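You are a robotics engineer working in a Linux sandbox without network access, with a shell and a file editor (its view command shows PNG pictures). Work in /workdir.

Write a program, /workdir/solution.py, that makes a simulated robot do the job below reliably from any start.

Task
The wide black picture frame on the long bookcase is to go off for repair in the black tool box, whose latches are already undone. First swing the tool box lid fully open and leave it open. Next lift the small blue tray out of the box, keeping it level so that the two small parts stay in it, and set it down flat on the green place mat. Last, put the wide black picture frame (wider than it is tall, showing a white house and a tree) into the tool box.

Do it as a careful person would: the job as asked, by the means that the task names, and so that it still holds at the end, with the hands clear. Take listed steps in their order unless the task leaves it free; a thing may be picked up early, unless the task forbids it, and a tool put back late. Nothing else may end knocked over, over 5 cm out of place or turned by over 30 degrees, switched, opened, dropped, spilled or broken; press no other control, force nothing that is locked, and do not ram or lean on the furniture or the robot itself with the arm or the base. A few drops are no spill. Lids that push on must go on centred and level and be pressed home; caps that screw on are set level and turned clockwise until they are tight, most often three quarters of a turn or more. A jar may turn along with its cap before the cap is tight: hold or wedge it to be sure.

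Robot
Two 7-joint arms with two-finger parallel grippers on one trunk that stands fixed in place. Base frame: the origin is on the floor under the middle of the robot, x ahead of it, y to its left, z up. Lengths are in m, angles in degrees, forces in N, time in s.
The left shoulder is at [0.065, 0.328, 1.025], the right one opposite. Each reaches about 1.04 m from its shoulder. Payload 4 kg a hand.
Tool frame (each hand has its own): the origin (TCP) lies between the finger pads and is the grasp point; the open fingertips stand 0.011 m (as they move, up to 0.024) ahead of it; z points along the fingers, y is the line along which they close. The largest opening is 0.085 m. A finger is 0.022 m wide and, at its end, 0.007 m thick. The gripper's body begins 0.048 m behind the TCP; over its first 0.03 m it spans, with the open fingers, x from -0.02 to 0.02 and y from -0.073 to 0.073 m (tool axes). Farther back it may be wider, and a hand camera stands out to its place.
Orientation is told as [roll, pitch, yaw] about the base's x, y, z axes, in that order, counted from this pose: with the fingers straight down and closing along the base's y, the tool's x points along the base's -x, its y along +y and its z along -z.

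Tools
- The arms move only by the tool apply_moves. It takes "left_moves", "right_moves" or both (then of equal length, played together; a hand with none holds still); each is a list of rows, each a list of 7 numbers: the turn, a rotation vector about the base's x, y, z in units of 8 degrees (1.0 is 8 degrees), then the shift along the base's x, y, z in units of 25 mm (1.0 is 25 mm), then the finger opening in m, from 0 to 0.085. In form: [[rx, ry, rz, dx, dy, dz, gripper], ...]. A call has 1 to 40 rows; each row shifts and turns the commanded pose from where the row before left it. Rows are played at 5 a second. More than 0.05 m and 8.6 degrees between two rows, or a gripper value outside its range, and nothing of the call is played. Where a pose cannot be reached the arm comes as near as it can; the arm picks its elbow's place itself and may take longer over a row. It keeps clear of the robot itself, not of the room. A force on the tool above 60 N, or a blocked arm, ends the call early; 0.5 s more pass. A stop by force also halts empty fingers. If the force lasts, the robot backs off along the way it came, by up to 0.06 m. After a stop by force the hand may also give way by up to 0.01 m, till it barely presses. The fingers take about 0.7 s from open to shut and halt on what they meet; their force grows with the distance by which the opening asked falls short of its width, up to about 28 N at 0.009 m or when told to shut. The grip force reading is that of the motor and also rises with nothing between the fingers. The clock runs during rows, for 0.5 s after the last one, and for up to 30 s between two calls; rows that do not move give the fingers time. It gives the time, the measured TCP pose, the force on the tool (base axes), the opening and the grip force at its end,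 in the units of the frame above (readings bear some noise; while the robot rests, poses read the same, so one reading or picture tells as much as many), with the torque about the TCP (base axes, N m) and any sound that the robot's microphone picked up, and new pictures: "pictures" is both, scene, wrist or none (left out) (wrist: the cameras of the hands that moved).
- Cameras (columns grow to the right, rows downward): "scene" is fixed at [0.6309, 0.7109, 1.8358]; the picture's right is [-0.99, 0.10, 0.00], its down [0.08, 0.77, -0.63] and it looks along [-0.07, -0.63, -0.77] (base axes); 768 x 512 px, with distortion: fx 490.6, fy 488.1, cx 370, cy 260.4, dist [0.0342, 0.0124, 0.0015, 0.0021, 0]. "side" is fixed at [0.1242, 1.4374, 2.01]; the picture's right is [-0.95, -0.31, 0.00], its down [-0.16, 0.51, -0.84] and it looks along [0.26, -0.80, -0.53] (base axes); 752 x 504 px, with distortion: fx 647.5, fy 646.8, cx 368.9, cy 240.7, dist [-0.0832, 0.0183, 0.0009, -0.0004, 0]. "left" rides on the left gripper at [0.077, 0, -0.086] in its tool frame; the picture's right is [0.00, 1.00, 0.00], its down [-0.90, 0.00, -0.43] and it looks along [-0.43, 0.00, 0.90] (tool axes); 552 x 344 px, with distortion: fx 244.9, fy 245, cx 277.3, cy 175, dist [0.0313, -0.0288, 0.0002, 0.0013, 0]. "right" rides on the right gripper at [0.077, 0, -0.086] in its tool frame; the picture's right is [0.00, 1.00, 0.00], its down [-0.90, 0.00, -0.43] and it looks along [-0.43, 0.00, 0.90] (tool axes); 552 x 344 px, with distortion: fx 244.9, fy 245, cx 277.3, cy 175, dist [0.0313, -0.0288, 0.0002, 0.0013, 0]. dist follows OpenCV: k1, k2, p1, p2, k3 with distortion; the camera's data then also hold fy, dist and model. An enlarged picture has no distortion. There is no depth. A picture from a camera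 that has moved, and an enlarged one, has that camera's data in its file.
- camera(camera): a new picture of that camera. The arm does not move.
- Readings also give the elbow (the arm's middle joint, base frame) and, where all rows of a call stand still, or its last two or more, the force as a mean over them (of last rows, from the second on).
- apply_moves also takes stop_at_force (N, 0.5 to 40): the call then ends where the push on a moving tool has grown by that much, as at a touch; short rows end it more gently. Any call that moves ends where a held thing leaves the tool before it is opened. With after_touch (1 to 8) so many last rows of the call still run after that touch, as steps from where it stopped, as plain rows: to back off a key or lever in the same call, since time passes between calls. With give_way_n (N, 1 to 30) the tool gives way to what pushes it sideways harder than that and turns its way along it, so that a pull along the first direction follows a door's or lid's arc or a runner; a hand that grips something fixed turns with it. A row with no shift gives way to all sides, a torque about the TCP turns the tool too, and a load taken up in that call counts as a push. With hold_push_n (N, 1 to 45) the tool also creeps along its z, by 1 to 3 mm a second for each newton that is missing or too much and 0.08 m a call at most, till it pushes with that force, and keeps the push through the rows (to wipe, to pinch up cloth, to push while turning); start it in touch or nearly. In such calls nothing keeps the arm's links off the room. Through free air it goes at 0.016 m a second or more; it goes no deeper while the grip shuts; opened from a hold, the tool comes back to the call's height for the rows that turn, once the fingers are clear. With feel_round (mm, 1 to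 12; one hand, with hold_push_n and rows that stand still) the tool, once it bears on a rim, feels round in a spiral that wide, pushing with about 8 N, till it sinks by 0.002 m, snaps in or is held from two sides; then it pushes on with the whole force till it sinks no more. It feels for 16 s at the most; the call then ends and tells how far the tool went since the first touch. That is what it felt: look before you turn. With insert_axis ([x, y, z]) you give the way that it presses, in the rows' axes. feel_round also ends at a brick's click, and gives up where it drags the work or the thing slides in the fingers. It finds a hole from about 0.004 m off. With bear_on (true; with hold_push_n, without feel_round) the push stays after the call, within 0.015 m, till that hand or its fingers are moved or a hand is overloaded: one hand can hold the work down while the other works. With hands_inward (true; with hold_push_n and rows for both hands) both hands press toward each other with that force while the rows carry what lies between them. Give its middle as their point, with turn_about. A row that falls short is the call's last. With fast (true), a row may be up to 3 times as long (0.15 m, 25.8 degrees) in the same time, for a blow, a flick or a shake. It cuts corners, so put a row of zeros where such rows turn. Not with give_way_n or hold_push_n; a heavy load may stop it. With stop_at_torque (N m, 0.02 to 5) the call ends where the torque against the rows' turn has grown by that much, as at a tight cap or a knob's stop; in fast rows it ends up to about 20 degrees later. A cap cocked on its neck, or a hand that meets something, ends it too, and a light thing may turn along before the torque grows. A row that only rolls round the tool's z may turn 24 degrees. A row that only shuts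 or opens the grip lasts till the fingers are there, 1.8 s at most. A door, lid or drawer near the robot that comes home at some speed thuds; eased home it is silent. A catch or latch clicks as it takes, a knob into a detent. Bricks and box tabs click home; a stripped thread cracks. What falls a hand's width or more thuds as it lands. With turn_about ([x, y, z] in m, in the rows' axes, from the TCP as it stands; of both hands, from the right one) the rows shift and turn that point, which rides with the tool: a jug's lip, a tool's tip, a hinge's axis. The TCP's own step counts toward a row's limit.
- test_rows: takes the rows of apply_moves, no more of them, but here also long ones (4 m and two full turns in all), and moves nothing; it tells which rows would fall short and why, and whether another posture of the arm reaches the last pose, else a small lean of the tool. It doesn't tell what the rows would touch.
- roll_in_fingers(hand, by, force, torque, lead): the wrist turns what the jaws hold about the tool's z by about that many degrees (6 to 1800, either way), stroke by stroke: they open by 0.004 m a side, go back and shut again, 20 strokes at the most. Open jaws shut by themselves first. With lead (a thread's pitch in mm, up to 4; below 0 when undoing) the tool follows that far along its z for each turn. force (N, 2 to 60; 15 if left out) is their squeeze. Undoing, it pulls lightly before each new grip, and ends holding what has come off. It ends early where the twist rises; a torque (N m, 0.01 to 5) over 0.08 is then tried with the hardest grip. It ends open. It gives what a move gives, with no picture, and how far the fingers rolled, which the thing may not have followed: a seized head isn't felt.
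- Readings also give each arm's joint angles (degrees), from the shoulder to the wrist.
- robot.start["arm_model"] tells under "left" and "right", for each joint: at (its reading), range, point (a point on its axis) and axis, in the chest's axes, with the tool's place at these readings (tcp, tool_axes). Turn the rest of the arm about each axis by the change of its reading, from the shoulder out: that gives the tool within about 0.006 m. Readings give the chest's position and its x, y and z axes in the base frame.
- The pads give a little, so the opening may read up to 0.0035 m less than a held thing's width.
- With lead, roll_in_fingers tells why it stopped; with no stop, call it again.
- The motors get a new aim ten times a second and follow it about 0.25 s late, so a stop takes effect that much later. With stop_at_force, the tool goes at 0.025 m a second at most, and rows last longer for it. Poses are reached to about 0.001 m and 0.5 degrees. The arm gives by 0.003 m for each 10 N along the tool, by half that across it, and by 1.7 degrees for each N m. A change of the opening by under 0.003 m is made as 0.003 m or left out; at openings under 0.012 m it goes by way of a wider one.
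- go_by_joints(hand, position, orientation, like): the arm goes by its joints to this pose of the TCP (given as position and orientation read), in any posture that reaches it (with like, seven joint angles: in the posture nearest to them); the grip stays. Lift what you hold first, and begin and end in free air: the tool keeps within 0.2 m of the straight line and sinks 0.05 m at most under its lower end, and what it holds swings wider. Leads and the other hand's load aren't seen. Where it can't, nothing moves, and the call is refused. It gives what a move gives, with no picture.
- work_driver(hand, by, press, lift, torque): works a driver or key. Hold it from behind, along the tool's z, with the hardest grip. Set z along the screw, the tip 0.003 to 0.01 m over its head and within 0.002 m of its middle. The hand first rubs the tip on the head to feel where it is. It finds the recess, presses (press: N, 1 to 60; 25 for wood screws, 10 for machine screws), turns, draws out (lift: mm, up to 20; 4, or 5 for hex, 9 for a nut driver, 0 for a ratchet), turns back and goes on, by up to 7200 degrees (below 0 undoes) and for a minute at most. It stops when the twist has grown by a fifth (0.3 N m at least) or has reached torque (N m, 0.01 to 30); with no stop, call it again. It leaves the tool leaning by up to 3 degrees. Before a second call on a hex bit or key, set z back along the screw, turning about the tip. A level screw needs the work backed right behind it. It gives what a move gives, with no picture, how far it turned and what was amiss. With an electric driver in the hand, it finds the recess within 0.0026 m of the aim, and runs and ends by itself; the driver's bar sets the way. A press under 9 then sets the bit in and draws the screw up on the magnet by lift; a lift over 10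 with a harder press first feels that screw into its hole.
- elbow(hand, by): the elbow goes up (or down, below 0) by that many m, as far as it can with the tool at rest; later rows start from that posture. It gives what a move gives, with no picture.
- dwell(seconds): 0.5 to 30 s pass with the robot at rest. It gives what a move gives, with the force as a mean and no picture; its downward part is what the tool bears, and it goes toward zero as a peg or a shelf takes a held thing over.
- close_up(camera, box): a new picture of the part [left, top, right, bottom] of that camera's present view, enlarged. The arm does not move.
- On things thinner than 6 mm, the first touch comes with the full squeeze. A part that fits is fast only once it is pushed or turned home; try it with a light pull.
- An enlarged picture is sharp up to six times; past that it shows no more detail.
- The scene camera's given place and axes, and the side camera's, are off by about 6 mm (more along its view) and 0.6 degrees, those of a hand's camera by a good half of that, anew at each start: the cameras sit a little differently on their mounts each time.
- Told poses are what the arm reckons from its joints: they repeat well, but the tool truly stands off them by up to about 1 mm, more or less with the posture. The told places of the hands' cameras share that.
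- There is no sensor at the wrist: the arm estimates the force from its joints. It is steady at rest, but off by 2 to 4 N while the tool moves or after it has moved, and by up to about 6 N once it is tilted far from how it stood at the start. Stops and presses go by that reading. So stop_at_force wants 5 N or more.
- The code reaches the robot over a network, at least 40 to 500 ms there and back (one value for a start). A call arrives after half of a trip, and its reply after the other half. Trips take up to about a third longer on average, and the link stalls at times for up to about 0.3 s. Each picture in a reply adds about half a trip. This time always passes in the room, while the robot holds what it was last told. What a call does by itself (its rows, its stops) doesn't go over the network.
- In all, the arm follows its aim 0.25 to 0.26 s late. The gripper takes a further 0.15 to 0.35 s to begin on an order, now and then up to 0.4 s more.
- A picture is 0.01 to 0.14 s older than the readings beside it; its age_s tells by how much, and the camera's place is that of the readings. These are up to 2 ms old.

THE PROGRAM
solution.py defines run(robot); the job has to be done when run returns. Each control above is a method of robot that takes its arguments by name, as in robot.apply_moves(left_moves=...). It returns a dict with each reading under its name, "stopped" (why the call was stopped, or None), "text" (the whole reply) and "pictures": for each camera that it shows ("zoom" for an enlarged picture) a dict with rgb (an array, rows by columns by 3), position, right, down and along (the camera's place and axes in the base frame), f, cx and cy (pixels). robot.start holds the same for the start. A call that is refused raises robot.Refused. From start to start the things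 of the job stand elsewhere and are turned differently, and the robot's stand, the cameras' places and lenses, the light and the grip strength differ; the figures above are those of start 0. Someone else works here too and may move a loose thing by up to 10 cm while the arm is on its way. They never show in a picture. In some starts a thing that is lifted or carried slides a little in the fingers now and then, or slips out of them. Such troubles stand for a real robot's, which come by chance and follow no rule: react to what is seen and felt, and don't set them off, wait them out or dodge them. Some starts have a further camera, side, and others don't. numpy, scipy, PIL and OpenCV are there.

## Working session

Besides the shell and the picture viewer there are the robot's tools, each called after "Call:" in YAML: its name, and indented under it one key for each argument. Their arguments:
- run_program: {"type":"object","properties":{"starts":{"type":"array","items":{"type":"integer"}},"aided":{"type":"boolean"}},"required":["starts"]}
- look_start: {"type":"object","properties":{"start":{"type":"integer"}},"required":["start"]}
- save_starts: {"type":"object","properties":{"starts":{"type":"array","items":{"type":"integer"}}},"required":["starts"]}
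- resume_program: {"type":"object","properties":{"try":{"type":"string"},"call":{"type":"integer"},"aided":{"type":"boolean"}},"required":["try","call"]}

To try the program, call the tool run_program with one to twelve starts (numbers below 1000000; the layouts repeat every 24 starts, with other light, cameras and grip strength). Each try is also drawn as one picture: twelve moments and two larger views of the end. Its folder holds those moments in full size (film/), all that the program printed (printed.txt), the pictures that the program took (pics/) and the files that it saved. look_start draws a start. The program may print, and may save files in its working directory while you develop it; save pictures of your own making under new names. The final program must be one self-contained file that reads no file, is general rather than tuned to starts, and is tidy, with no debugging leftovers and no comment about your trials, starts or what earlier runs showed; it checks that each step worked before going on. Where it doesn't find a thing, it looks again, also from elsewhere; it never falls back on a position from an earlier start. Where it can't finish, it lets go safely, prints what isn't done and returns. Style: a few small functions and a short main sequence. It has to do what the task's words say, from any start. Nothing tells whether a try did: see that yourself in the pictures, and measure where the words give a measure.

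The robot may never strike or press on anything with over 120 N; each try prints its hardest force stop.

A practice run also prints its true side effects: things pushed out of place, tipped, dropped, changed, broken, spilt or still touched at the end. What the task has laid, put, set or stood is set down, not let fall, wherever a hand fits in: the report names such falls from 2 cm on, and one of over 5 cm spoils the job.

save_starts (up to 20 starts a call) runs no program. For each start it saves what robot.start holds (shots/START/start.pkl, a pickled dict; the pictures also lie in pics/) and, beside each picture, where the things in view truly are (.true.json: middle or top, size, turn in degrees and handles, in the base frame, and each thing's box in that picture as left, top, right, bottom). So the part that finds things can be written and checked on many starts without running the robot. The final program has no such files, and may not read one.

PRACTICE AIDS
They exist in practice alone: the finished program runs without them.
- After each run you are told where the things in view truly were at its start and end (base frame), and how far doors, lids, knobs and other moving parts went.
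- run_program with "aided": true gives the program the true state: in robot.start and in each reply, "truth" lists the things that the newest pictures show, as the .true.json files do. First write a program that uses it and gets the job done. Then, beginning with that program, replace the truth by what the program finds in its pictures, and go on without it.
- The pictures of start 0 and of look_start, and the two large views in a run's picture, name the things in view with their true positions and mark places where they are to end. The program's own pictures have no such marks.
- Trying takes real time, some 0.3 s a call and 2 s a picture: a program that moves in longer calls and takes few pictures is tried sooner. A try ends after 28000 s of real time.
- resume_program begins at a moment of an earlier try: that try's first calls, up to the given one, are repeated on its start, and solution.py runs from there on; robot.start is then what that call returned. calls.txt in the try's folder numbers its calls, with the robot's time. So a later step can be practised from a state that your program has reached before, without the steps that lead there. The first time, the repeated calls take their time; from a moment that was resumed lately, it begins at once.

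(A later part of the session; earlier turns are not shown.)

Call:
run_program:
  starts: [9,7,10,12,13,14,15,16,17,18,19,21]
  aided: true

```text
start 9: the program ran to its end; ended at 440 s after 207 calls; force stops 0; side effects: frame was dropped, not set down; picture frame was let fall 5 cm into its place; picture: runs/013_start9/film.png
truly, at the start (base frame, m): tool box lid middle [0.627, 0.06, 1.095], turned to -0.0 degrees (shut 0.0, open 100.0); cork place mat middle [0.63, 0.39, 0.931], turned -90.0 degrees; picture frame middle [0.738, -0.389, 1.002], turned 94.0 degrees; tool box left latch middle [0.497, 0.172, 1.02], turned to 90.0 degrees (shut 0.0, open 90.0); tool box right latch middle [0.497, -0.052, 1.02], turned to 90.0 degrees (shut 0.0, open 90.0); disc case middle [0.578, 0.341, 0.812], turned -90.0 degrees; disc case middle [0.577, 0.377, 0.812], turned -90.0 degrees; disc case middle [0.579, 0.305, 0.812], turned -90.0 degrees; disc case middle [0.582, 0.317, 0.812], turned -90.0 degrees; disc case middle [0.583, 0.353, 0.812], turned -90.0 degrees; disc case middle [0.581, 0.293, 0.812], turned -90.0 degrees; disc case middle [0.586, 0.329, 0.812], turned -90.0 degrees; disc case middle [0.585, 0.365, 0.812], turned -90.0 degrees; disc case middle [0.579, 0.269, 0.812], turned -90.0 degrees; disc case middle [0.58, 0.401, 0.812], turned -90.0 degrees; disc case middle [0.585, 0.389, 0.812], turned -90.0 degrees
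truly, at the end (base frame, m): tool box lid middle [0.799, 0.057, 1.153], turned to 100.0 degrees (shut 0.0, open 100.0); label dish middle [0.629, 0.387, 0.943], turned 1.0 degrees; cork place mat middle [0.63, 0.39, 0.931], turned -90.0 degrees; picture frame middle [0.765, -0.36, 0.946], turned 92.0 degrees; gig box top [0.633, 0.059, 0.934], turned -91.0 degrees; tool box left latch middle [0.501, 0.172, 1.02], turned to 90.0 degrees (shut 0.0, open 90.0); fader cap middle [0.609, 0.387, 0.943], turned 1.0 degrees; tool box right latch middle [0.499, -0.052, 1.02], turned to 90.0 degrees (shut 0.0, open 90.0); fader cap middle [0.649, 0.388, 0.943], turned 2.0 degrees; picture frame middle [0.625, 0.599, 0.99], turned -104.0 degrees
truly, parts that move: tool box lid turns from 0 (shut) to 100 (open) degrees: -0 at the start, -0 to 100 on the way, 100 at the end; tool box left latch turns from 0 (shut) to 90 (open) degrees: 90 at the start, 90 to 90 on the way, 90 at the end; tool box right latch turns from 0 (shut) to 90 (open) degrees: 90 at the start, 90 to 90 on the way, 90 at the end
stow_frame: the right hand did not get there (stopped in row 4 (right hand): the held thing left the tool; the commanded pose is now the measured one)
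stow_frame: the right hand did not get there (stopped in row 8 (right hand): the held thing left the tool; the commanded pose is now the measured one)
stow_frame: the frame was not seen at the same place twice
stow_frame: the frame was not seen at the same place twice
Not done: put the frame in the box

start 7: the program ran to its end; ended at 323 s after 155 calls; force stops 0; side effects: none; picture: runs/013_start7/film.png
truly, at the start (base frame, m): tool box lid middle [0.627, 0.01, 1.095], turned to -0.0 degrees (shut 0.0, open 100.0); cork place mat middle [0.63, 0.34, 0.931], turned -90.0 degrees; picture frame middle [0.543, -0.389, 1.002], turned 102.0 degrees; tool box left latch middle [0.497, 0.122, 1.02], turned to 90.0 degrees (shut 0.0, open 90.0); tool box right latch middle [0.497, -0.102, 1.02], turned to 90.0 degrees (shut 0.0, open 90.0); picture frame middle [0.625, 0.549, 0.99], turned -104.0 degrees; disc case middle [0.577, 0.327, 0.812], turned -90.0 degrees; disc case middle [0.58, 0.351, 0.812], turned -90.0 degrees; disc case middle [0.578, 0.291, 0.812], turned -90.0 degrees; disc case middle [0.585, 0.339, 0.812], turned -90.0 degrees; disc case middle [0.585, 0.315, 0.812], turned -90.0 degrees; disc case middle [0.583, 0.303, 0.812], turned -90.0 degrees; disc case middle [0.586, 0.279, 0.812], turned -90.0 degrees; disc case middle [0.582, 0.267, 0.812], turned -90.0 degrees; disc case middle [0.579, 0.255, 0.812], turned -90.0 degrees; disc case middle [0.581, 0.243, 0.812], turned -90.0 degrees
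truly, at the end (base frame, m): tool box lid middle [0.807, 0.006, 1.153], turned to 100.0 degrees (shut 0.0, open 100.0); label dish middle [0.63, 0.341, 0.943], turned -1.0 degrees; cork place mat middle [0.63, 0.34, 0.931], turned -90.0 degrees; picture frame middle [0.634, -0.051, 1.006], turned 78.0 degrees; gig box top [0.642, 0.01, 0.934], turned -91.0 degrees; tool box left latch middle [0.512, 0.125, 1.02], turned to 90.0 degrees (shut 0.0, open 90.0); tool box right latch middle [0.506, -0.099, 1.02], turned to 90.0 degrees (shut 0.0, open 90.0); fader cap middle [0.61, 0.342, 0.943], turned -1.0 degrees; fader cap middle [0.65, 0.341, 0.943], turned -1.0 degrees; picture frame middle [0.625, 0.549, 0.99], turned -104.0 degrees
truly, parts that move: tool box lid turns from 0 (shut) to 100 (open) degrees: -0 at the start, -0 to 100 on the way, 100 at the end; tool box left latch turns from 0 (shut) to 90 (open) degrees: 90 at the start, 90 to 90 on the way, 90 at the end; tool box right latch turns from 0 (shut) to 90 (open) degrees: 90 at the start, 90 to 90 on the way, 90 at the end
stow_frame: the frame is not where it was
Done.

start 10: the program ran to its end; ended at 205 s after 103 calls; force stops 0; side effects: none; picture: runs/013_start10/film.png
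truly, at the start (base frame, m): tool box lid middle [0.677, 0.06, 1.095], turned to -0.0 degrees (shut 0.0, open 100.0); cork place mat middle [0.68, 0.39, 0.931], turned -90.0 degrees; picture frame middle [0.66, -0.302, 1.002], turned -61.0 degrees; tool box left latch middle [0.547, 0.172, 1.02], turned to 90.0 degrees (shut 0.0, open 90.0); tool box right latch middle [0.547, -0.052, 1.02], turned to 90.0 degrees (shut 0.0, open 90.0); disc case middle [0.628, 0.341, 0.812], turned -90.0 degrees; disc case middle [0.627, 0.377, 0.812], turned -90.0 degrees; disc case middle [0.629, 0.305, 0.812], turned -90.0 degrees; disc case middle [0.632, 0.317, 0.812], turned -90.0 degrees; disc case middle [0.633, 0.353, 0.812], turned -90.0 degrees; disc case middle [0.631, 0.293, 0.812], turned -90.0 degrees; disc case middle [0.636, 0.329, 0.812], turned -90.0 degrees; disc case middle [0.635, 0.365, 0.812], turned -90.0 degrees; disc case middle [0.629, 0.269, 0.812], turned -90.0 degrees; disc case middle [0.63, 0.401, 0.812], turned -90.0 degrees; disc case middle [0.628, 0.257, 0.812], turned -90.0 degrees
truly, at the end (base frame, m): tool box lid middle [0.863, 0.059, 1.153], turned to 100.0 degrees (shut 0.0, open 100.0); label dish middle [0.678, 0.391, 0.943], turned -15.0 degrees; cork place mat middle [0.68, 0.39, 0.931], turned -90.0 degrees; picture frame middle [0.686, 0.002, 1.006], turned 69.0 degrees; gig box top [0.697, 0.063, 0.934], turned -91.0 degrees; tool box left latch middle [0.567, 0.178, 1.02], turned to 90.0 degrees (shut 0.0, open 90.0); tool box right latch middle [0.562, -0.046, 1.02], turned to 90.0 degrees (shut 0.0, open 90.0); fader cap middle [0.659, 0.396, 0.943], turned -15.0 degrees; fader cap middle [0.697, 0.386, 0.943], turned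 -15.0 degrees
truly, parts that move: tool box lid turns from 0 (shut) to 100 (open) degrees: -0 at the start, -0 to 100 on the way, 100 at the end; tool box left latch turns from 0 (shut) to 90 (open) degrees: 90 at the start, 90 to 90 on the way, 90 at the end; tool box right latch turns from 0 (shut) to 90 (open) degrees: 90 at the start, 90 to 90 on the way, 90 at the end
Done.

start 12: the program ran to its end; ended at 226 s after 100 calls; force stops 0; side effects: none; picture: runs/013_start12/film.png
truly, at the start (base frame, m): tool box lid middle [0.677, 0.01, 1.095], turned to -0.0 degrees (shut 0.0, open 100.0); cork place mat middle [0.68, 0.34, 0.931], turned -90.0 degrees; picture frame middle [0.822, -0.373, 1.002], turned 107.0 degrees; tool box left latch middle [0.547, 0.122, 1.02], turned to 90.0 degrees (shut 0.0, open 90.0); tool box right latch middle [0.547, -0.102, 1.02], turned to 90.0 degrees (shut 0.0, open 90.0); picture frame middle [0.675, 0.549, 0.99], turned -104.0 degrees; disc case middle [0.627, 0.327, 0.812], turned -90.0 degrees; disc case middle [0.63, 0.351, 0.812], turned -90.0 degrees; disc case middle [0.628, 0.291, 0.812], turned -90.0 degrees; disc case middle [0.635, 0.339, 0.812], turned -90.0 degrees; disc case middle [0.633, 0.303, 0.812], turned -90.0 degrees; disc case middle [0.635, 0.315, 0.812], turned -90.0 degrees; disc case middle [0.632, 0.267, 0.812], turned -90.0 degrees; disc case middle [0.636, 0.279, 0.812], turned -90.0 degrees; disc case middle [0.629, 0.255, 0.812], turned -90.0 degrees; disc case middle [0.631, 0.243, 0.812], turned -90.0 degrees
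truly, at the end (base frame, m): tool box lid middle [0.849, 0.012, 1.153], turned to 100.0 degrees (shut 0.0, open 100.0); label dish middle [0.68, 0.334, 0.943], turned -15.0 degrees; cork place mat middle [0.68, 0.34, 0.931], turned -90.0 degrees; picture frame middle [0.678, -0.053, 1.006], turned -121.0 degrees; gig box top [0.683, 0.013, 0.934], turned -90.0 degrees; tool box left latch middle [0.551, 0.126, 1.02], turned to 90.0 degrees (shut 0.0, open 90.0); tool box right latch middle [0.55, -0.098, 1.02], turned to 90.0 degrees (shut 0.0, open 90.0); fader cap middle [0.66, 0.339, 0.943], turned -15.0 degrees; fader cap middle [0.699, 0.329, 0.943], turned -15.0 degrees; picture frame middle [0.675, 0.549, 0.99], turned -104.0 degrees
truly, parts that move: tool box lid turns from 0 (shut) to 100 (open) degrees: -0 at the start, -0 to 100 on the way, 100 at the end; tool box left latch turns from 0 (shut) to 90 (open) degrees: 90 at the start, 90 to 90 on the way, 90 at the end; tool box right latch turns from 0 (shut) to 90 (open) degrees: 90 at the start, 90 to 90 on the way, 90 at the end
Done.

start 13: the program ran to its end; ended at 233 s after 97 calls; force stops 0; side effects: none; picture: runs/013_start13/film.png
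truly, at the start (base frame, m): tool box lid middle [0.627, 0.01, 1.095], turned to -0.0 degrees (shut 0.0, open 100.0); cork place mat middle [0.63, 0.34, 0.931], turned -90.0 degrees; picture frame middle [0.727, -0.3, 1.002], turned 156.0 degrees; tool box left latch middle [0.497, 0.122, 1.02], turned to 90.0 degrees (shut 0.0, open 90.0); tool box right latch middle [0.497, -0.102, 1.02], turned to 90.0 degrees (shut 0.0, open 90.0); picture frame middle [0.625, 0.549, 0.99], turned -104.0 degrees; disc case middle [0.577, 0.327, 0.812], turned -90.0 degrees; disc case middle [0.58, 0.351, 0.812], turned -90.0 degrees; disc case middle [0.578, 0.291, 0.812], turned -90.0 degrees; disc case middle [0.585, 0.339, 0.812], turned -90.0 degrees; disc case middle [0.585, 0.315, 0.812], turned -90.0 degrees; disc case middle [0.583, 0.303, 0.812], turned -90.0 degrees; disc case middle [0.586, 0.279, 0.812], turned -90.0 degrees; disc case middle [0.582, 0.267, 0.812], turned -90.0 degrees; disc case middle [0.579, 0.255, 0.812], turned -90.0 degrees; disc case middle [0.581, 0.243, 0.812], turned -90.0 degrees
truly, at the end (base frame, m): tool box lid middle [0.798, 0.002, 1.153], turned to 100.0 degrees (shut 0.0, open 100.0); label dish middle [0.631, 0.337, 0.943], turned 0.0 degrees; cork place mat middle [0.63, 0.34, 0.931], turned -90.0 degrees; picture frame middle [0.629, -0.052, 1.006], turned -121.0 degrees; gig box top [0.633, 0.005, 0.934], turned -91.0 degrees; tool box left latch middle [0.502, 0.119, 1.02], turned to 90.0 degrees (shut 0.0, open 90.0); tool box right latch middle [0.498, -0.105, 1.02], turned to 90.0 degrees (shut 0.0, open 90.0); fader cap middle [0.611, 0.337, 0.943], turned 0.0 degrees; fader cap middle [0.651, 0.337, 0.943],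 turned 0.0 degrees; picture frame middle [0.625, 0.549, 0.99], turned -104.0 degrees
truly, parts that move: tool box lid turns from 0 (shut) to 100 (open) degrees: -0 at the start, -0 to 100 on the way, 100 at the end; tool box left latch turns from 0 (shut) to 90 (open) degrees: 90 at the start, 90 to 90 on the way, 90 at the end; tool box right latch turns from 0 (shut) to 90 (open) degrees: 90 at the start, 90 to 90 on the way, 90 at the end
Done.

start 14: the program ran to its end; ended at 202 s after 103 calls; force stops 0; side effects: none; picture: runs/013_start14/film.png
truly, at the start (base frame, m): tool box lid middle [0.677, 0.01, 1.095], turned to -0.0 degrees (shut 0.0, open 100.0); cork place mat middle [0.68, 0.34, 0.931], turned -90.0 degrees; picture frame middle [0.683, -0.334, 1.002], turned -177.0 degrees; tool box left latch middle [0.547, 0.122, 1.02], turned to 90.0 degrees (shut 0.0, open 90.0); tool box right latch middle [0.547, -0.102, 1.02], turned to 90.0 degrees (shut 0.0, open 90.0); picture frame middle [0.675, 0.549, 0.99], turned -104.0 degrees; disc case middle [0.627, 0.327, 0.812], turned -90.0 degrees; disc case middle [0.63, 0.351, 0.812], turned -90.0 degrees; disc case middle [0.628, 0.291, 0.812], turned -90.0 degrees; disc case middle [0.635, 0.339, 0.812], turned -90.0 degrees; disc case middle [0.633, 0.303, 0.812], turned -90.0 degrees; disc case middle [0.635, 0.315, 0.812], turned -90.0 degrees; disc case middle [0.632, 0.267, 0.812], turned -90.0 degrees; disc case middle [0.636, 0.279, 0.812], turned -90.0 degrees; disc case middle [0.629, 0.255, 0.812], turned -90.0 degrees; disc case middle [0.631, 0.243, 0.812], turned -90.0 degrees
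truly, at the end (base frame, m): tool box lid middle [0.85, 0.007, 1.153], turned to 100.0 degrees (shut 0.0, open 100.0); label dish middle [0.676, 0.337, 0.943], turned -15.0 degrees; cork place mat middle [0.68, 0.34, 0.931], turned -90.0 degrees; picture frame middle [0.682, -0.05, 1.006], turned -121.0 degrees; gig box top [0.684, 0.009, 0.934], turned -91.0 degrees; tool box left latch middle [0.553, 0.122, 1.02], turned to 90.0 degrees (shut 0.0, open 90.0); tool box right latch middle [0.55, -0.102, 1.02], turned to 90.0 degrees (shut 0.0, open 90.0); fader cap middle [0.657, 0.343, 0.943], turned -15.0 degrees; fader cap middle [0.696, 0.332, 0.943], turned -15.0 degrees; picture frame middle [0.675, 0.549, 0.99], turned -104.0 degrees
truly, parts that move: tool box lid turns from 0 (shut) to 100 (open) degrees: -0 at the start, -0 to 100 on the way, 100 at the end; tool box left latch turns from 0 (shut) to 90 (open) degrees: 90 at the start, 90 to 90 on the way, 90 at the end; tool box right latch turns from 0 (shut) to 90 (open) degrees: 90 at the start, 90 to 90 on the way, 90 at the end
Done.

start 15: the program ran to its end; ended at 191 s after 100 calls; force stops 0; side effects: none; picture: runs/013_start15/film.png
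truly, at the start (base frame, m): tool box lid middle [0.627, 0.06, 1.095], turned to -0.0 degrees (shut 0.0, open 100.0); cork place mat middle [0.63, 0.39, 0.931], turned -90.0 degrees; picture frame middle [0.58, -0.342, 1.002], turned 164.0 degrees; tool box left latch middle [0.497, 0.172, 1.02], turned to 90.0 degrees (shut 0.0, open 90.0); tool box right latch middle [0.497, -0.052, 1.02], turned to 90.0 degrees (shut 0.0, open 90.0); disc case middle [0.578, 0.341, 0.812], turned -90.0 degrees; disc case middle [0.577, 0.377, 0.812], turned -90.0 degrees; disc case middle [0.579, 0.305, 0.812], turned -90.0 degrees; disc case middle [0.582, 0.317, 0.812], turned -90.0 degrees; disc case middle [0.583, 0.353, 0.812], turned -90.0 degrees; disc case middle [0.581, 0.293, 0.812], turned -90.0 degrees; disc case middle [0.586, 0.329, 0.812], turned -90.0 degrees; disc case middle [0.585, 0.365, 0.812], turned -90.0 degrees; disc case middle [0.579, 0.269, 0.812], turned -90.0 degrees; disc case middle [0.58, 0.401, 0.812], turned -90.0 degrees; disc case middle [0.585, 0.389, 0.812], turned -90.0 degrees
truly, at the end (base frame, m): tool box lid middle [0.799, 0.055, 1.153], turned to 100.0 degrees (shut 0.0, open 100.0); label dish middle [0.626, 0.389, 0.943], turned 1.0 degrees; cork place mat middle [0.63, 0.39, 0.931], turned -90.0 degrees; picture frame middle [0.625, -0.007, 1.006], turned -122.0 degrees; gig box top [0.634, 0.057, 0.934], turned -91.0 degrees; tool box left latch middle [0.502, 0.17, 1.02], turned to 90.0 degrees (shut 0.0, open 90.0); tool box right latch middle [0.499, -0.054, 1.02], turned to 90.0 degrees (shut 0.0, open 90.0); fader cap middle [0.606, 0.389, 0.943], turned 0.0 degrees; fader cap middle [0.646, 0.389, 0.943], turned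 1.0 degrees; picture frame middle [0.625, 0.599, 0.99], turned -104.0 degrees
truly, parts that move: tool box lid turns from 0 (shut) to 100 (open) degrees: -0 at the start, -0 to 100 on the way, 100 at the end; tool box left latch turns from 0 (shut) to 90 (open) degrees: 90 at the start, 90 to 90 on the way, 90 at the end; tool box right latch turns from 0 (shut) to 90 (open) degrees: 90 at the start, 90 to 90 on the way, 90 at the end
Done.

start 16: the program ran to its end; ended at 203 s after 106 calls; force stops 0; side effects: none; picture: runs/013_start16/film.png
truly, at the start (base frame, m): tool box lid middle [0.677, 0.01, 1.095], turned to -0.0 degrees (shut 0.0, open 100.0); cork place mat middle [0.68, 0.34, 0.931], turned -90.0 degrees; picture frame middle [0.804, -0.291, 1.002], turned 122.0 degrees; tool box left latch middle [0.547, 0.122, 1.02], turned to 90.0 degrees (shut 0.0, open 90.0); tool box right latch middle [0.547, -0.102, 1.02], turned to 90.0 degrees (shut 0.0, open 90.0); picture frame middle [0.675, 0.549, 0.99], turned -104.0 degrees; disc case middle [0.627, 0.327, 0.812], turned -90.0 degrees; disc case middle [0.63, 0.351, 0.812], turned -90.0 degrees; disc case middle [0.628, 0.291, 0.812], turned -90.0 degrees; disc case middle [0.635, 0.339, 0.812], turned -90.0 degrees; disc case middle [0.633, 0.303, 0.812], turned -90.0 degrees; disc case middle [0.635, 0.315, 0.812], turned -90.0 degrees; disc case middle [0.632, 0.267, 0.812], turned -90.0 degrees; disc case middle [0.636, 0.279, 0.812], turned -90.0 degrees; disc case middle [0.629, 0.255, 0.812], turned -90.0 degrees; disc case middle [0.631, 0.243, 0.812], turned -90.0 degrees
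truly, at the end (base frame, m): tool box lid middle [0.854, 0.018, 1.153], turned to 100.0 degrees (shut 0.0, open 100.0); label dish middle [0.675, 0.343, 0.943], turned -15.0 degrees; cork place mat middle [0.68, 0.34, 0.931], turned -90.0 degrees; picture frame middle [0.687, -0.042, 1.006], turned -120.0 degrees; gig box top [0.689, 0.018, 0.934], turned -90.0 degrees; tool box left latch middle [0.555, 0.129, 1.02], turned to 90.0 degrees (shut 0.0, open 90.0); tool box right latch middle [0.556, -0.095, 1.02], turned to 90.0 degrees (shut 0.0, open 90.0); fader cap middle [0.656, 0.349, 0.943], turned -15.0 degrees; fader cap middle [0.694, 0.338, 0.943], turned -16.0 degrees; picture frame middle [0.675, 0.549, 0.99], turned -104.0 degrees
truly, parts that move: tool box lid turns from 0 (shut) to 100 (open) degrees: -0 at the start, -0 to 100 on the way, 100 at the end; tool box left latch turns from 0 (shut) to 90 (open) degrees: 90 at the start, 90 to 90 on the way, 90 at the end; tool box right latch turns from 0 (shut) to 90 (open) degrees: 90 at the start, 90 to 90 on the way, 90 at the end
Done.

start 17: the program ran to its end; ended at 314 s after 154 calls; force stops 0; side effects: none; picture: runs/013_start17/film.png
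truly, at the start (base frame, m): tool box lid middle [0.627, 0.06, 1.095], turned to -0.0 degrees (shut 0.0, open 100.0); cork place mat middle [0.63, 0.39, 0.931], turned -90.0 degrees; picture frame middle [0.559, -0.321, 1.002], turned 131.0 degrees; tool box left latch middle [0.497, 0.172, 1.02], turned to 90.0 degrees (shut 0.0, open 90.0); tool box right latch middle [0.497, -0.052, 1.02], turned to 90.0 degrees (shut 0.0, open 90.0); disc case middle [0.578, 0.341, 0.812], turned -90.0 degrees; disc case middle [0.577, 0.377, 0.812], turned -90.0 degrees; disc case middle [0.579, 0.305, 0.812], turned -90.0 degrees; disc case middle [0.582, 0.317, 0.812], turned -90.0 degrees; disc case middle [0.583, 0.353, 0.812], turned -90.0 degrees; disc case middle [0.581, 0.293, 0.812], turned -90.0 degrees; disc case middle [0.586, 0.329, 0.812], turned -90.0 degrees; disc case middle [0.585, 0.365, 0.812], turned -90.0 degrees; disc case middle [0.579, 0.269, 0.812], turned -90.0 degrees; disc case middle [0.58, 0.401, 0.812], turned -90.0 degrees; disc case middle [0.585, 0.389, 0.812], turned -90.0 degrees
truly, at the end (base frame, m): tool box lid middle [0.814, 0.07, 1.153], turned to 100.0 degrees (shut 0.0, open 100.0); label dish middle [0.623, 0.393, 0.943], turned 16.0 degrees; cork place mat middle [0.63, 0.39, 0.931], turned -90.0 degrees; picture frame middle [0.666, -0.014, 1.006], turned -119.0 degrees; gig box top [0.648, 0.069, 0.934], turned -90.0 degrees; tool box left latch middle [0.515, 0.181, 1.02], turned to 90.0 degrees (shut 0.0, open 90.0); fader cap middle [0.603, 0.388, 0.943], turned 15.0 degrees; tool box right latch middle [0.516, -0.043, 1.02], turned to 90.0 degrees (shut 0.0, open 90.0); fader cap middle [0.642, 0.399, 0.943], turned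 16.0 degrees; picture frame middle [0.625, 0.599, 0.99], turned -104.0 degrees
truly, parts that move: tool box lid turns from 0 (shut) to 100 (open) degrees: -0 at the start, -0 to 100 on the way, 100 at the end; tool box left latch turns from 0 (shut) to 90 (open) degrees: 90 at the start, 90 to 90 on the way, 90 at the end; tool box right latch turns from 0 (shut) to 90 (open) degrees: 90 at the start, 90 to 90 on the way, 90 at the end
open_lid: the lid's lip was missed
Done.

start 18: the program ran to its end; ended at 205 s after 99 calls; force stops 0; side effects: none; picture: runs/013_start18/film.png
truly, at the start (base frame, m): tool box lid middle [0.627, 0.01, 1.095], turned to -0.0 degrees (shut 0.0, open 100.0); cork place mat middle [0.63, 0.34, 0.931], turned -90.0 degrees; picture frame middle [0.673, -0.332, 1.002], turned -40.0 degrees; tool box left latch middle [0.497, 0.122, 1.02], turned to 90.0 degrees (shut 0.0, open 90.0); tool box right latch middle [0.497, -0.102, 1.02], turned to 90.0 degrees (shut 0.0, open 90.0); picture frame middle [0.625, 0.549, 0.99], turned -104.0 degrees; disc case middle [0.577, 0.327, 0.812], turned -90.0 degrees; disc case middle [0.58, 0.351, 0.812], turned -90.0 degrees; disc case middle [0.578, 0.291, 0.812], turned -90.0 degrees; disc case middle [0.585, 0.339, 0.812], turned -90.0 degrees; disc case middle [0.585, 0.315, 0.812], turned -90.0 degrees; disc case middle [0.583, 0.303, 0.812], turned -90.0 degrees; disc case middle [0.586, 0.279, 0.812], turned -90.0 degrees; disc case middle [0.582, 0.267, 0.812], turned -90.0 degrees; disc case middle [0.579, 0.255, 0.812], turned -90.0 degrees; disc case middle [0.581, 0.243, 0.812], turned -90.0 degrees
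truly, at the end (base frame, m): tool box lid middle [0.798, 0.004, 1.153], turned to 100.0 degrees (shut 0.0, open 100.0); label dish middle [0.627, 0.336, 0.943], turned 0.0 degrees; cork place mat middle [0.63, 0.34, 0.931], turned -90.0 degrees; picture frame middle [0.63, -0.058, 1.006], turned 69.0 degrees; gig box top [0.633, 0.007, 0.934], turned -91.0 degrees; tool box left latch middle [0.502, 0.121, 1.02], turned to 90.0 degrees (shut 0.0, open 90.0); tool box right latch middle [0.498, -0.103, 1.02], turned to 90.0 degrees (shut 0.0, open 90.0); fader cap middle [0.607, 0.336, 0.943], turned 1.0 degrees; fader cap middle [0.647, 0.337, 0.943], turned 1.0 degrees; picture frame middle [0.625, 0.549, 0.99], turned -104.0 degrees
truly, parts that move: tool box lid turns from 0 (shut) to 100 (open) degrees: -0 at the start, -0 to 100 on the way, 100 at the end; tool box left latch turns from 0 (shut) to 90 (open) degrees: 90 at the start, 90 to 90 on the way, 90 at the end; tool box right latch turns from 0 (shut) to 90 (open) degrees: 90 at the start, 90 to 90 on the way, 90 at the end
Done.

start 19: the program ran to its end; ended at 245 s after 115 calls; force stops 0; side effects: none; picture: runs/013_start19/film.png
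truly, at the start (base frame, m): tool box lid middle [0.677, 0.06, 1.095], turned to -0.0 degrees (shut 0.0, open 100.0); cork place mat middle [0.68, 0.39, 0.931], turned -90.0 degrees; picture frame middle [0.638, -0.253, 1.002], turned -15.0 degrees; tool box left latch middle [0.547, 0.172, 1.02], turned to 90.0 degrees (shut 0.0, open 90.0); tool box right latch middle [0.547, -0.052, 1.02], turned to 90.0 degrees (shut 0.0, open 90.0); disc case middle [0.628, 0.341, 0.812], turned -90.0 degrees; disc case middle [0.627, 0.377, 0.812], turned -90.0 degrees; disc case middle [0.629, 0.305, 0.812], turned -90.0 degrees; disc case middle [0.632, 0.317, 0.812], turned -90.0 degrees; disc case middle [0.633, 0.353, 0.812], turned -90.0 degrees; disc case middle [0.631, 0.293, 0.812], turned -90.0 degrees; disc case middle [0.636, 0.329, 0.812], turned -90.0 degrees; disc case middle [0.635, 0.365, 0.812], turned -90.0 degrees; disc case middle [0.629, 0.269, 0.812], turned -90.0 degrees; disc case middle [0.63, 0.401, 0.812], turned -90.0 degrees; disc case middle [0.628, 0.257, 0.812], turned -90.0 degrees
truly, at the end (base frame, m): tool box lid middle [0.862, 0.057, 1.153], turned to 100.0 degrees (shut 0.0, open 100.0); label dish middle [0.677, 0.394, 0.943], turned -15.0 degrees; cork place mat middle [0.68, 0.39, 0.931], turned -90.0 degrees; picture frame middle [0.693, 0.003, 1.006], turned 69.0 degrees; gig box top [0.697, 0.059, 0.934], turned -91.0 degrees; tool box left latch middle [0.566, 0.173, 1.02], turned to 90.0 degrees (shut 0.0, open 90.0); tool box right latch middle [0.562, -0.051, 1.02], turned to 90.0 degrees (shut 0.0, open 90.0); fader cap middle [0.657, 0.399, 0.943], turned -15.0 degrees; fader cap middle [0.696, 0.389, 0.943], turned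 -15.0 degrees
truly, parts that move: tool box lid turns from 0 (shut) to 100 (open) degrees: -0 at the start, -0 to 100 on the way, 100 at the end; tool box left latch turns from 0 (shut) to 90 (open) degrees: 90 at the start, 90 to 90 on the way, 90 at the end; tool box right latch turns from 0 (shut) to 90 (open) degrees: 90 at the start, 90 to 90 on the way, 90 at the end
Done.

start 21: the program ran to its end; ended at 187 s after 97 calls; force stops 0; side effects: none; picture: runs/013_start21/film.png
truly, at the start (base frame, m): tool box lid middle [0.627, 0.06, 1.095], turned to -0.0 degrees (shut 0.0, open 100.0); cork place mat middle [0.63, 0.39, 0.931], turned -90.0 degrees; picture frame middle [0.738, -0.348, 1.002], turned 105.0 degrees; tool box left latch middle [0.497, 0.172, 1.02], turned to 90.0 degrees (shut 0.0, open 90.0); tool box right latch middle [0.497, -0.052, 1.02], turned to 90.0 degrees (shut 0.0, open 90.0); disc case middle [0.578, 0.341, 0.812], turned -90.0 degrees; disc case middle [0.579, 0.305, 0.812], turned -90.0 degrees; disc case middle [0.577, 0.377, 0.812], turned -90.0 degrees; disc case middle [0.582, 0.317, 0.812], turned -90.0 degrees; disc case middle [0.583, 0.353, 0.812], turned -90.0 degrees; disc case middle [0.581, 0.293, 0.812], turned -90.0 degrees; disc case middle [0.586, 0.329, 0.812], turned -90.0 degrees; disc case middle [0.585, 0.365, 0.812], turned -90.0 degrees; disc case middle [0.579, 0.269, 0.812], turned -90.0 degrees; disc case middle [0.58, 0.401, 0.812], turned -90.0 degrees; disc case middle [0.585, 0.389, 0.812], turned -90.0 degrees
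truly, at the end (base frame, m): tool box lid middle [0.797, 0.062, 1.153], turned to 100.0 degrees (shut 0.0, open 100.0); label dish middle [0.628, 0.398, 0.943], turned -134.0 degrees; cork place mat middle [0.63, 0.39, 0.931], turned -90.0 degrees; picture frame middle [0.627, 0.002, 1.006], turned -121.0 degrees; gig box top [0.632, 0.061, 0.934], turned -90.0 degrees; tool box left latch middle [0.499, 0.173, 1.02], turned to 90.0 degrees (shut 0.0, open 90.0); fader cap middle [0.614, 0.384, 0.943], turned -134.0 degrees; tool box right latch middle [0.499, -0.051, 1.02], turned to 90.0 degrees (shut 0.0, open 90.0); fader cap middle [0.642, 0.413, 0.943], turned -134.0 degrees; picture frame middle [0.625, 0.599, 0.99], turned -104.0 degrees; tool box middle [0.63, 0.061, 0.994], turned -90.0 degrees
truly, parts that move: tool box lid turns from 0 (shut) to 100 (open) degrees: -0 at the start, -0 to 100 on the way, 100 at the end; tool box left latch turns from 0 (shut) to 90 (open) degrees: 90 at the start, 90 to 90 on the way, 90 at the end; tool box right latch turns from 0 (shut) to 90 (open) degrees: 90 at the start, 90 to 90 on the way, 90 at the end
Done.
```

```bash
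cd /workdir && awk '/\* mat at/{c++} c>=3' runs/013_start9/log.txt | cut -c1-210 | sed -n '1,75p'
```

```text
(no output)
```

```bash
cd /workdir && for s in 10 17; do echo == $s; awk '/\* cell box/{c++} c>=1{print} /\* lid 1|\* lid 9/{exit}' runs/013_start$s/log.txt | cut -c1-150 | grep -v ' op85\.. .*n3 ' | head -34; done; grep -h 'cell box' runs/013_start*/log.txt | awk '{$1="";$2="";$3="";print}' | sed 's/.*ERR//' | paste - - | head -20
```

```text
== 10
 * cell box at [685.  63. 930.] yaw -1.3 ERR [ 5.   2.5  0.  -1.2]
  #13 l t31 n7 p[ 526.    66.6 1064.1] o[170  90 -11] F[2.1 2.  0.6] op85.3 q[ -91  -44 -132  133  -50  -57   -9]   
  #14 l t32 n2 p[ 545.4   65.6 1065.3] o[-159   90   20] F[0.5 0.2 1.2] op85.3 q[ -94  -44 -131  131  -47  -56  -10]   
  #15 l t34 n3 p[ 544.8   65.5 1065.2] o[-141   90   38] F[-0.1  1.   1.5] op60.5 q[ -93  -44 -131  131  -47  -56  -10]   
  #16 l t36 n3 p[ 546.    65.6 1065.2] o[-135   90   44] F[1.3 0.7 1.9] op85.3 q[ -94  -44 -131  131  -47  -56  -10]   
  #17 l t36 n1 p[ 549.4   65.6 1064.9] o[-151   90   28] F[1.4 0.6 2.7] op85.3 q[ -94  -44 -131  130  -47  -56  -10]   
  #18 l t38 n3 p[ 547.5   65.4 1065. ] o[-108   90   70] F[0.  0.8 2.1] op60.5 q[ -94  -44 -131  131  -46  -56  -11]   
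  #19 l t40 n3 p[ 548.8   65.5 1065.6] o[-105   90   74] F[2.  0.8 2.1] op85.3 q[ -94  -44 -131  131  -46  -56  -11]   
  #20 l t41 n1 p[ 553.8   65.  1065.6] o[-110   90   69] F[1.  0.8 0.9] op85.3 q[ -95  -44 -130  130  -46  -55  -11]   
  #21 l t42 n3 p[ 552.5   61.6 1065.5] o[-90  90  89] F[-0.6 -1.5  1.7] op69.9 q[ -94  -44 -131  130  -46  -55  -10]   
  #22 l t44 n3 p[ 553.4   65.3 1065.1] o[-88  90  92] F[0.2 1.3 2.4] op85.3 q[ -95  -44 -131  130  -47  -55  -10]   
  #23 l t46 n4 p[ 561.8   65.8 1065.1] o[-86  90  92] F[0.9 2.9 1.1] op85.3 q[ -96  -44 -131  129  -44  -55  -11]   
  #24 l t47 n3 p[ 560.9   64.  1064.9] o[-80  90  98] F[-0.1  0.3  1.9] op69.9 q[ -96  -44 -131  130  -44  -56  -12]   
 * cell box at [685.  62. 930.] yaw -1.3 ERR [ 1.5  0.5  0.  -1.2]
  #25 l t56 n40 p[ 827.    61.1 1272.5] o[176  89  -5] F[ 4.1  1.7 -9.5] op69.9 q[-125  -42 -128   75  -44  -12   11]   
  #26 l t58 n3 p[ 826.6   61.4 1274.5] o[171  90 -10] F[2.6 3.2 1.6] op85.3 q[-125  -42 -127   75  -44  -12   11]   
  #27 l t60 n6 p[ 771.2   62.1 1273.9] o[169  90 -12] F[2.  1.8 0.1] op85.3 q[-117  -36 -126   85  -44  -17   13]   
  #28 l t63 n11 p[ 392.   202.9 1259.7] o[  0  52 160] F[0.2 1.4 0.9] op85.3 q[-33 -32 -18 108 -41  61  40]   
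  #29 l t64 n1 p[ 392.   202.8 1259.5] o[  0  52 160] F[-0.2  1.1  0.4] op85.3 q[-33 -32 -18 108 -41  61  40]   
  #30 l t66 n0 p[ 414.8  328.  1259.6] o[  0  52 180] F[-1.5  1.1  1.5] op85.3 q[  0 -28   0 108   0  48   0]   
  #31 look [('tool box ', [0.863, 0.059, 1.153], 100.0), ('label dis', [0.697, 0.063, 0.944], 0), ('picture f', [0.66, -0.302, 1.002], 0)]
 * lid 108.0 100.0
== 17
 * cell box at [630.  67. 930.] yaw -0.5 ERR [-0.5  7.   0.  -0.5]
  #13 l t32 n6 p[ 470.9   69.7 1065.7] o[  0  76 180] F[-1.6  2.9  0.2] op85.0 q[ -66  -38 -107  133  -60  -28    6]   
  #14 l t33 n2 p[ 490.4   67.5 1066.3] o[  0  76 180] F[1.2 3.5 0.6] op85.0 q[ -71  -37 -110  131  -57  -29    5]   
  #15 l t35 n3 p[ 491.4   67.8 1066.3] o[   0   76 -180] F[0.4 3.1 0.8] op60.5 q[ -71  -37 -110  131  -58  -28    6]   
  #16 l t37 n3 p[ 491.4   67.8 1066.3] o[   0   76 -180] F[0.5 3.1 0.6] op85.0 q[ -71  -37 -110  131  -58  -28    6]   
  #17 l t38 n1 p[ 493.6   67.6 1066.4] o[ -2  76 178] F[-0.5  3.   0.8] op85.0 q[ -72  -37 -110  131  -57  -28    6]   
  #18 l t40 n3 p[ 493.7   67.8 1066.3] o[ -2  76 178] F[-0.6  3.2  0.8] op60.5 q[ -72  -37 -110  131  -57  -28    6]   
  #19 l t42 n3 p[ 493.7   67.8 1066.4] o[ -2  76 178] F[-0.6  3.3  0.7] op85.0 q[ -72  -37 -110  131  -57  -28    6]   
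  #20 l t43 n1 p[ 499.6   68.  1065.3] o[  0  76 180] F[-0.1  3.   1.4] op85.0 q[ -74  -37 -111  130  -55  -29    4]   
  #21 l t45 n3 p[ 497.    67.2 1066.2] o[   2   76 -179] F[0.7 3.4 1.9] op61.2 q[ -73  -36 -112  131  -56  -30    4]  stopped in row 2 (left hand): th
  #22 l t47 n3 p[ 497.1   67.3 1066.2] o[   2   76 -179] F[0.6 3.5 1.8] op85.0 q[ -73  -36 -112  131  -56  -30    4]   
  #23 l t48 n1 p[ 503.4   67.7 1066. ] o[ -1  76 178] F[0.9 2.5 1.7] op85.0 q[ -75  -36 -112  130  -55  -30    4]   
  #24 l t50 n3 p[ 501.4   67.3 1067. ] o[  0  76 180] F[-0.5  2.8  0.6] op60.5 q[ -74  -36 -112  130  -56  -30    5]  stopped in row 2 (left hand): th
  #25 l t51 n3 p[ 501.3   67.2 1067. ] o[  0  76 180] F[0.  2.5 0.2] op85.0 q[ -74  -36 -112  130  -56  -30    5]   
  #26 l t52 n1 p[ 507.1   67.9 1065.8] o[  0  76 180] F[-0.3  2.8 -0.5] op85.0 q[ -76  -35 -114  130  -55  -31    5]   
  #27 l t54 n3 p[ 505.4   69.3 1066.3] o[  0  76 180] F[0.2 4.  0. ] op56.2 q[ -76  -35 -114  130  -55  -31    5]  stopped in row 3 (left hand): the h
  #28 l t56 n3 p[ 505.7   69.5 1066. ] o[  0  76 180] F[ 1.8  3.4 -0.6] op85.0 q[ -76  -35 -114  130  -55  -31    5]   
  #29 l t57 n1 p[ 510.6   67.9 1066. ] o[  0  76 180] F[1.1 3.5 0.5] op85.0 q[ -77  -36 -114  129  -54  -31    5]   
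  #30 l t59 n3 p[ 509.8   68.4 1066.5] o[  0  76 180] F[0.5 3.5 0.4] op57.3 q[ -77  -35 -114  130  -54  -31    4]  stopped in row 1 (left hand): the h
  #31 l t61 n3 p[ 510.    68.6 1066.8] o[  0  76 180] F[1.  2.  0.9] op85.0 q[ -77  -35 -114  130  -54  -31    4]   
  #32 l t62 n1 p[ 515.3   67.8 1065.2] o[  0  76 180] F[0.8 2.9 1.4] op85.0 q[ -78  -36 -115  129  -53  -31    3]   
  #33 l t64 n3 p[ 514.1   69.2 1066.6] o[  0  76 179] F[ 1.2  0.9 -0.6] op60.8 q[ -78  -36 -114  129  -53  -30    4]  stopped in row 3 (left hand): th
  #34 l t66 n3 p[ 514.1   69.3 1066.6] o[  0  76 179] F[ 1.1  1.  -0.6] op85.0 q[ -78  -36 -114  129  -53  -30    4]   
open_lid: the lid's lip was missed
  #35 l t68 n8 p[ 460.2   69.4 1106.6] o[  0  76 180] F[1.2 2.2 0.4] op85.0 q[-57 -34 -98 130 -74 -25  26]   
  #36 l t71 n6 p[ 358.5  135.3 1260.2] o[  0  52 147] F[3.  1.9 0.2] op85.0 q[  69  -30   12  109 -150  -54  150]   
  #37 l t72 n1 p[ 358.8  135.3 1260.3] o[  0  52 148] F[2.6 2.1 0.1] op85.0 q[  68  -30   12  109 -150  -54  150]   
  #38 l t81 n0 p[ 414.4  328.4 1260.4] o[   0   52 -180] F[0.1 1.5 0.6] op85.0 q[  0 -28   0 108   0  48   0]   
  #39 look [('tool box ', [0.648, 0.063, 1.095], -0.0), ('picture f', [0.559, -0.321, 1.002], 0)]
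 * lid 16.0 -0.0
 [ 5. 2.5 0. -1.2]	 [ 1.5 0.5 0. -1.2]
 [ 3.5 -2. 0. -1. ]	 [-1. -1.9 0. -1. ]
 [ 7. -3.5 0. -1.2]	 [-0.5 -3.3 0. -1.2]
 [ 1. -1. 0. -1.]	 [-0.5 -1. 0. -1. ]
 [ 3. -2.5 0. -1.2]	 [-1.5 -1.4 0. -1.2]
 [ 0.5 5. 0. -0.2]	 [2. 1.9 0. 0.3]
 [-0.5 7. 0. -0.5]	 [-0. 7.1 0. -0.4]
 [-0.5 3.3 0. 0.2]	 [ 8. -2.5 0. -1.5]
 [ 0.5 -2.3 0. -1.5]	 [-2.5 1. 0. -1.2]
 [-0. -1.4 0. -1.2]	 [ 6. 2. 0. -0.2]
 [-1.5 1. 0. -0.2]	 [ 5.5 0. 0. -2.2]
 [-3. -7.1 0. -1.7]	 [ 7.5 -1. 0. -0.8]
 [ 0. -0.9 0. -0.8]	
```

```bash
cd /workdir && awk '/\* frame at/{c++} c>=1' runs/013_start9/log.txt | cut -c1-200 | sed "s/('tool box ', [^)]*), ('label dis', [^)]*), //" | sed -n '1,52p'; echo; grep -h -B0 'left the tool' runs/013_start9/log.txt | cut -c1-100; grep -h 'held \[' runs/013_start9/log.txt | head -8
```

```text
 * frame at [ 747. -393.  930.] yaw 94.2 ERR [ 9.2 -4.   0.   0.2] match 0.80 8.1s
  #70 r t136 n1 p[ 413.1 -362.9 1259.7] o[  0  52 175] F[-0.1  2.6  0.5] op85.3 q[ -3 -28   1 108   1  48  -1]   
  #71 r t138 n3 p[ 413.1 -362.7 1259.8] o[  0  52 175] F[0.1 2.3 0.7] op55.1 q[ -3 -28   1 108   1  48  -1]   
  #73 r t142 n13 p[ 725.4 -410.9 1120.5] o[-21 -14  99] F[0.2 0.9 0.5] op55.1 q[-16  43   2  35 -22  89 -68]   
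  #74 look [('picture f', [0.738, -0.389, 1.002], 0)]
 * frame at [ 735. -398.  930.] yaw 93.7 ERR [-3.4 -9.1  0.  -0.2] match 0.65 9.8s
  #79 r t155 n3 p[ 716.2 -429.7 1114.9] o[-23 -28 105] F[-0.1  1.2 -0.2] op55.1 q[-26  51  -5  25 -32  99 -65]   
  #80 r t157 n5 p[ 731.  -397.8 1066.7] o[-23 -28 105] F[0.3 0.4 0.4] op55.1 q[-23  50  -5  37 -32  89 -62]   
  #81 look [('picture f', [0.738, -0.389, 1.002], 0)]
 * confirm frame [ 1.  -3.5] 2.5000000000000013 [0.8]
  #82 r t160 n10 p[ 712.2 -400.4 1069. ] o[-23 -28 105] F[-0.1  1.7  1.7] op55.1 q[-24  46  -5  44 -32  86 -59]   
  #83 r t162 n3 p[ 712.4 -400.5 1069.2] o[-23 -28 105] F[1.1 1.1 1.7] op12.9 q[-24  46  -5  44 -32  87 -60] {'pictures': 'wrist'}  
      held [('picture f', [12.0, 11.0, -64.0], 8)]
  #84 r t163 n2 p[ 711.9 -398.9 1088.2] o[-23 -28 105] F[ 0.4  1.9 -1.6] op12.9 q[-24  46  -5  40 -32  90 -62] {'pictures': 'wrist'}  
      held [('picture f', [11.0, 11.0, -64.0], 8)]
  #85 r t165 n14 p[ 687.7 -396.8 1124.9] o[-23 -28 105] F[0.2 1.1 0.3] op0.0 q[-24  42  -5  42 -32  92 -63] {'pictures': 'wrist'} stopped in row 4 (right hand): the held thing left the tool; the comma
      held [('picture f', [23.0, -6.0, -123.0], 1)]
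  #86 r t167 n3 p[ 687.7 -396.9 1125. ] o[-23 -28 105] F[ 0.9  0.9 -0.4] op55.1 q[-24  42  -5  41 -32  92 -63]   
stow_frame: the right hand did not get there (stopped in row 4 (right hand): the held thing left the tool; the commanded pose is now the measured one)
  #87 r t169 n6 p[ 673.3 -425.4 1169. ] o[-23 -28 105] F[ 0.6  1.  -0.6] op55.1 q[-27  44  -5  30 -33 102 -66]   
  #88 r t172 n14 p[ 411.2 -386.2 1260. ] o[  0  52 171] F[0.1 2.7 0.8] op55.1 q[-16 -28  -2 108  -7  48   8]   
  #89 r t174 n1 p[ 411.1 -386.2 1260.4] o[  0  52 171] F[0.1 2.8 1.9] op85.3 q[-17 -28  -2 108  -7  48   8]   
  #90 r t175 n0 p[ 414.9 -330.9 1260.5] o[   0   52 -180] F[-1.   1.   0.2] op85.3 q[  0 -28   1 108   0  48   0]   
  #91 look [('picture f', [0.71, -0.403, 1.002], 0)]
 * frame at [ 720. -408.  930.] yaw 92.8 ERR [10.3 -4.7  0.   0.8] match 0.79 8.9s
  #95 r t186 n2 p[ 412.7 -373.3 1259.7] o[  0  52 173] F[-0.7  3.9  0.9] op85.3 q[ -4 -28   2 108   2  48  -1]   
  #96 r t188 n3 p[ 412.7 -373.3 1259.7] o[  0  52 173] F[-0.6  4.   0.7] op55.1 q[ -4 -28   2 108   2  48  -1]   
  #98 r t193 n14 p[ 700.5 -438.6 1114.9] o[ 23  28 -76] F[0.4 2.5 0.1] op55.1 q[137 -56 110  34  21  94 101]   
  #99 look [('picture f', [0.71, -0.403, 1.002], 0)]
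 * frame at [ 714. -397.  930.] yaw 92.5 ERR [4.2 6.3 0.  0.5] match 0.84 8.6s
  #104 r t204 n1 p[ 695.1 -427.9 1116.3] o[ 23  28 -76] F[ 1.5  1.9 -1. ] op55.1 q[136 -54 110  39  20  91  99]   
  #105 r t206 n6 p[ 710.8 -397.1 1065.7] o[ 23  28 -76] F[-1.7  0.7  1.5] op55.1 q[136 -56 111  48  20  81  98]   
  #106 look [('picture f', [0.71, -0.403, 1.002], 0)]
 * confirm frame [ 0.  -0.5] 0.24999999999999986 [0.9]
  #107 r t209 n10 p[ 692.4 -397.5 1069.3] o[ 23  28 -76] F[0.9 2.3 0.4] op55.1 q[132 -54 110  54  20  79  97]   
  #108 r t211 n3 p[ 691.5 -397.5 1070.9] o[ 22  28 -76] F[-0.7  2.   3.5] op13.3 q[132 -54 110  53  19  80  97] {'pictures': 'wrist'}  
      held [('picture f', [12.0, -6.0, -66.0], 7)]
  #109 r t213 n2 p[ 692.3 -398.3 1088.5] o[ 23  28 -76] F[-0.6  2.2 -0.7] op13.9 q[133 -54 109  50  20  82  96] {'pictures': 'wrist'}  
      held [('picture f', [12.0, -3.0, -87.0], 0)]
  #110 r t215 n12 p[ 672.7 -395.  1172.2] o[ 23  28 -76] F[ 0.6  1.6 -0.3] op0.0 q[136 -49 109  39  18  94  96] {'pictures': 'wrist'} stopped in row 8 (right hand): the held thing left the tool; the c
      held [('picture f', [57.0, 30.0, -165.0], 27)]
  #111 r t217 n3 p[ 672.6 -394.8 1172.3] o[ 23  28 -76] F[ 0.3  1.5 -0.1] op55.1 q[136 -49 109  39  18  94  95]   
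stow_frame: the right hand did not get there (stopped in row 8 (right hand): the held thing left the tool; the commanded pose is now the measured one)
  #112 r t219 n6 p[ 657.4 -422.8 1216.2] o[ 23  28 -76] F[ 0.7  1.4 -1. ] op55.1 q[140 -49 109  24  20 106  98]   
  #113 r t223 n14 p[ 410.7 -384.9 1259.4] o[  0  52 172] F[-1.1  2.7  1.4] op55.1 q[  1 -29   4 108   8  48  -7]   
  #114 r t224 n1 p[ 410.6 -385.3 1259.5] o[  0  52 172] F[-1.4  2.4  1.3] op85.3 q[  1 -29   4 108   8  48  -7]   
  #115 r t226 n0 p[ 415.1 -331.5 1260.4] o[  0  52 180] F[-1.8  1.9  0.8] op85.3 q[  0 -28   0 108   0  48   0]   
  #116 look [('picture f', [0.765, -0.36, 0.946], 102)]
 * frame at [ 709. -370.  930.] yaw 94.2 ERR [-56.2 -10.   29.    2.2] match 0.55 10.7s
  #120 r t238 n1 p[ 414.1 -353.1 1259.6] o[  0  52 177] F[-0.4  3.5  0. ] op85.3 q[ -2 -28   1 108   1  48   0]   
  #121 r t240 n3 p[ 413.9 -353.3 1259.9] o[  1  52 177] F[-0.6  4.1  0.2] op55.1 q[ -2 -28   1 108   1  48   0]   
  #123 r t245 n13 p[ 691.  -400.4 1115.1] o[ 22  28 -75] F[-0.2  1.3 -0.6] op55.1 q[136 -53 110  42  19  90  98]   

  #85 r t165 n14 p[ 687.7 -396.8 1124.9] o[-23 -28 105] F[0.2 1.1 0.3] op0.0 q[-24  42  -5  42 -32  
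--
stow_frame: the right hand did not get there (stopped in row 4 (right hand): the held thing left the
--
  #110 r t215 n12 p[ 672.7 -395.  1172.2] o[ 23  28 -76] F[ 0.6  1.6 -0.3] op0.0 q[136 -49 109  39  
--
stow_frame: the right hand did not get there (stopped in row 8 (right hand): the held thing left the
      held [('label dis', [-5.0, -63.0, -22.0], 0)]
      held [('label dis', [-5.0, -63.0, -22.0], 1)]
      held [('label dis', [-5.0, -63.0, -22.0], 1)]
      held [('label dis', [64.0, -3.0, -22.0], 0)]
      held [('label dis', [63.0, -3.0, -23.0], 1)]
      held [('label dis', [64.0, -4.0, -23.0], 0)]
      held [('picture f', [12.0, 11.0, -64.0], 8)]
      held [('picture f', [11.0, 11.0, -64.0], 8)]
```

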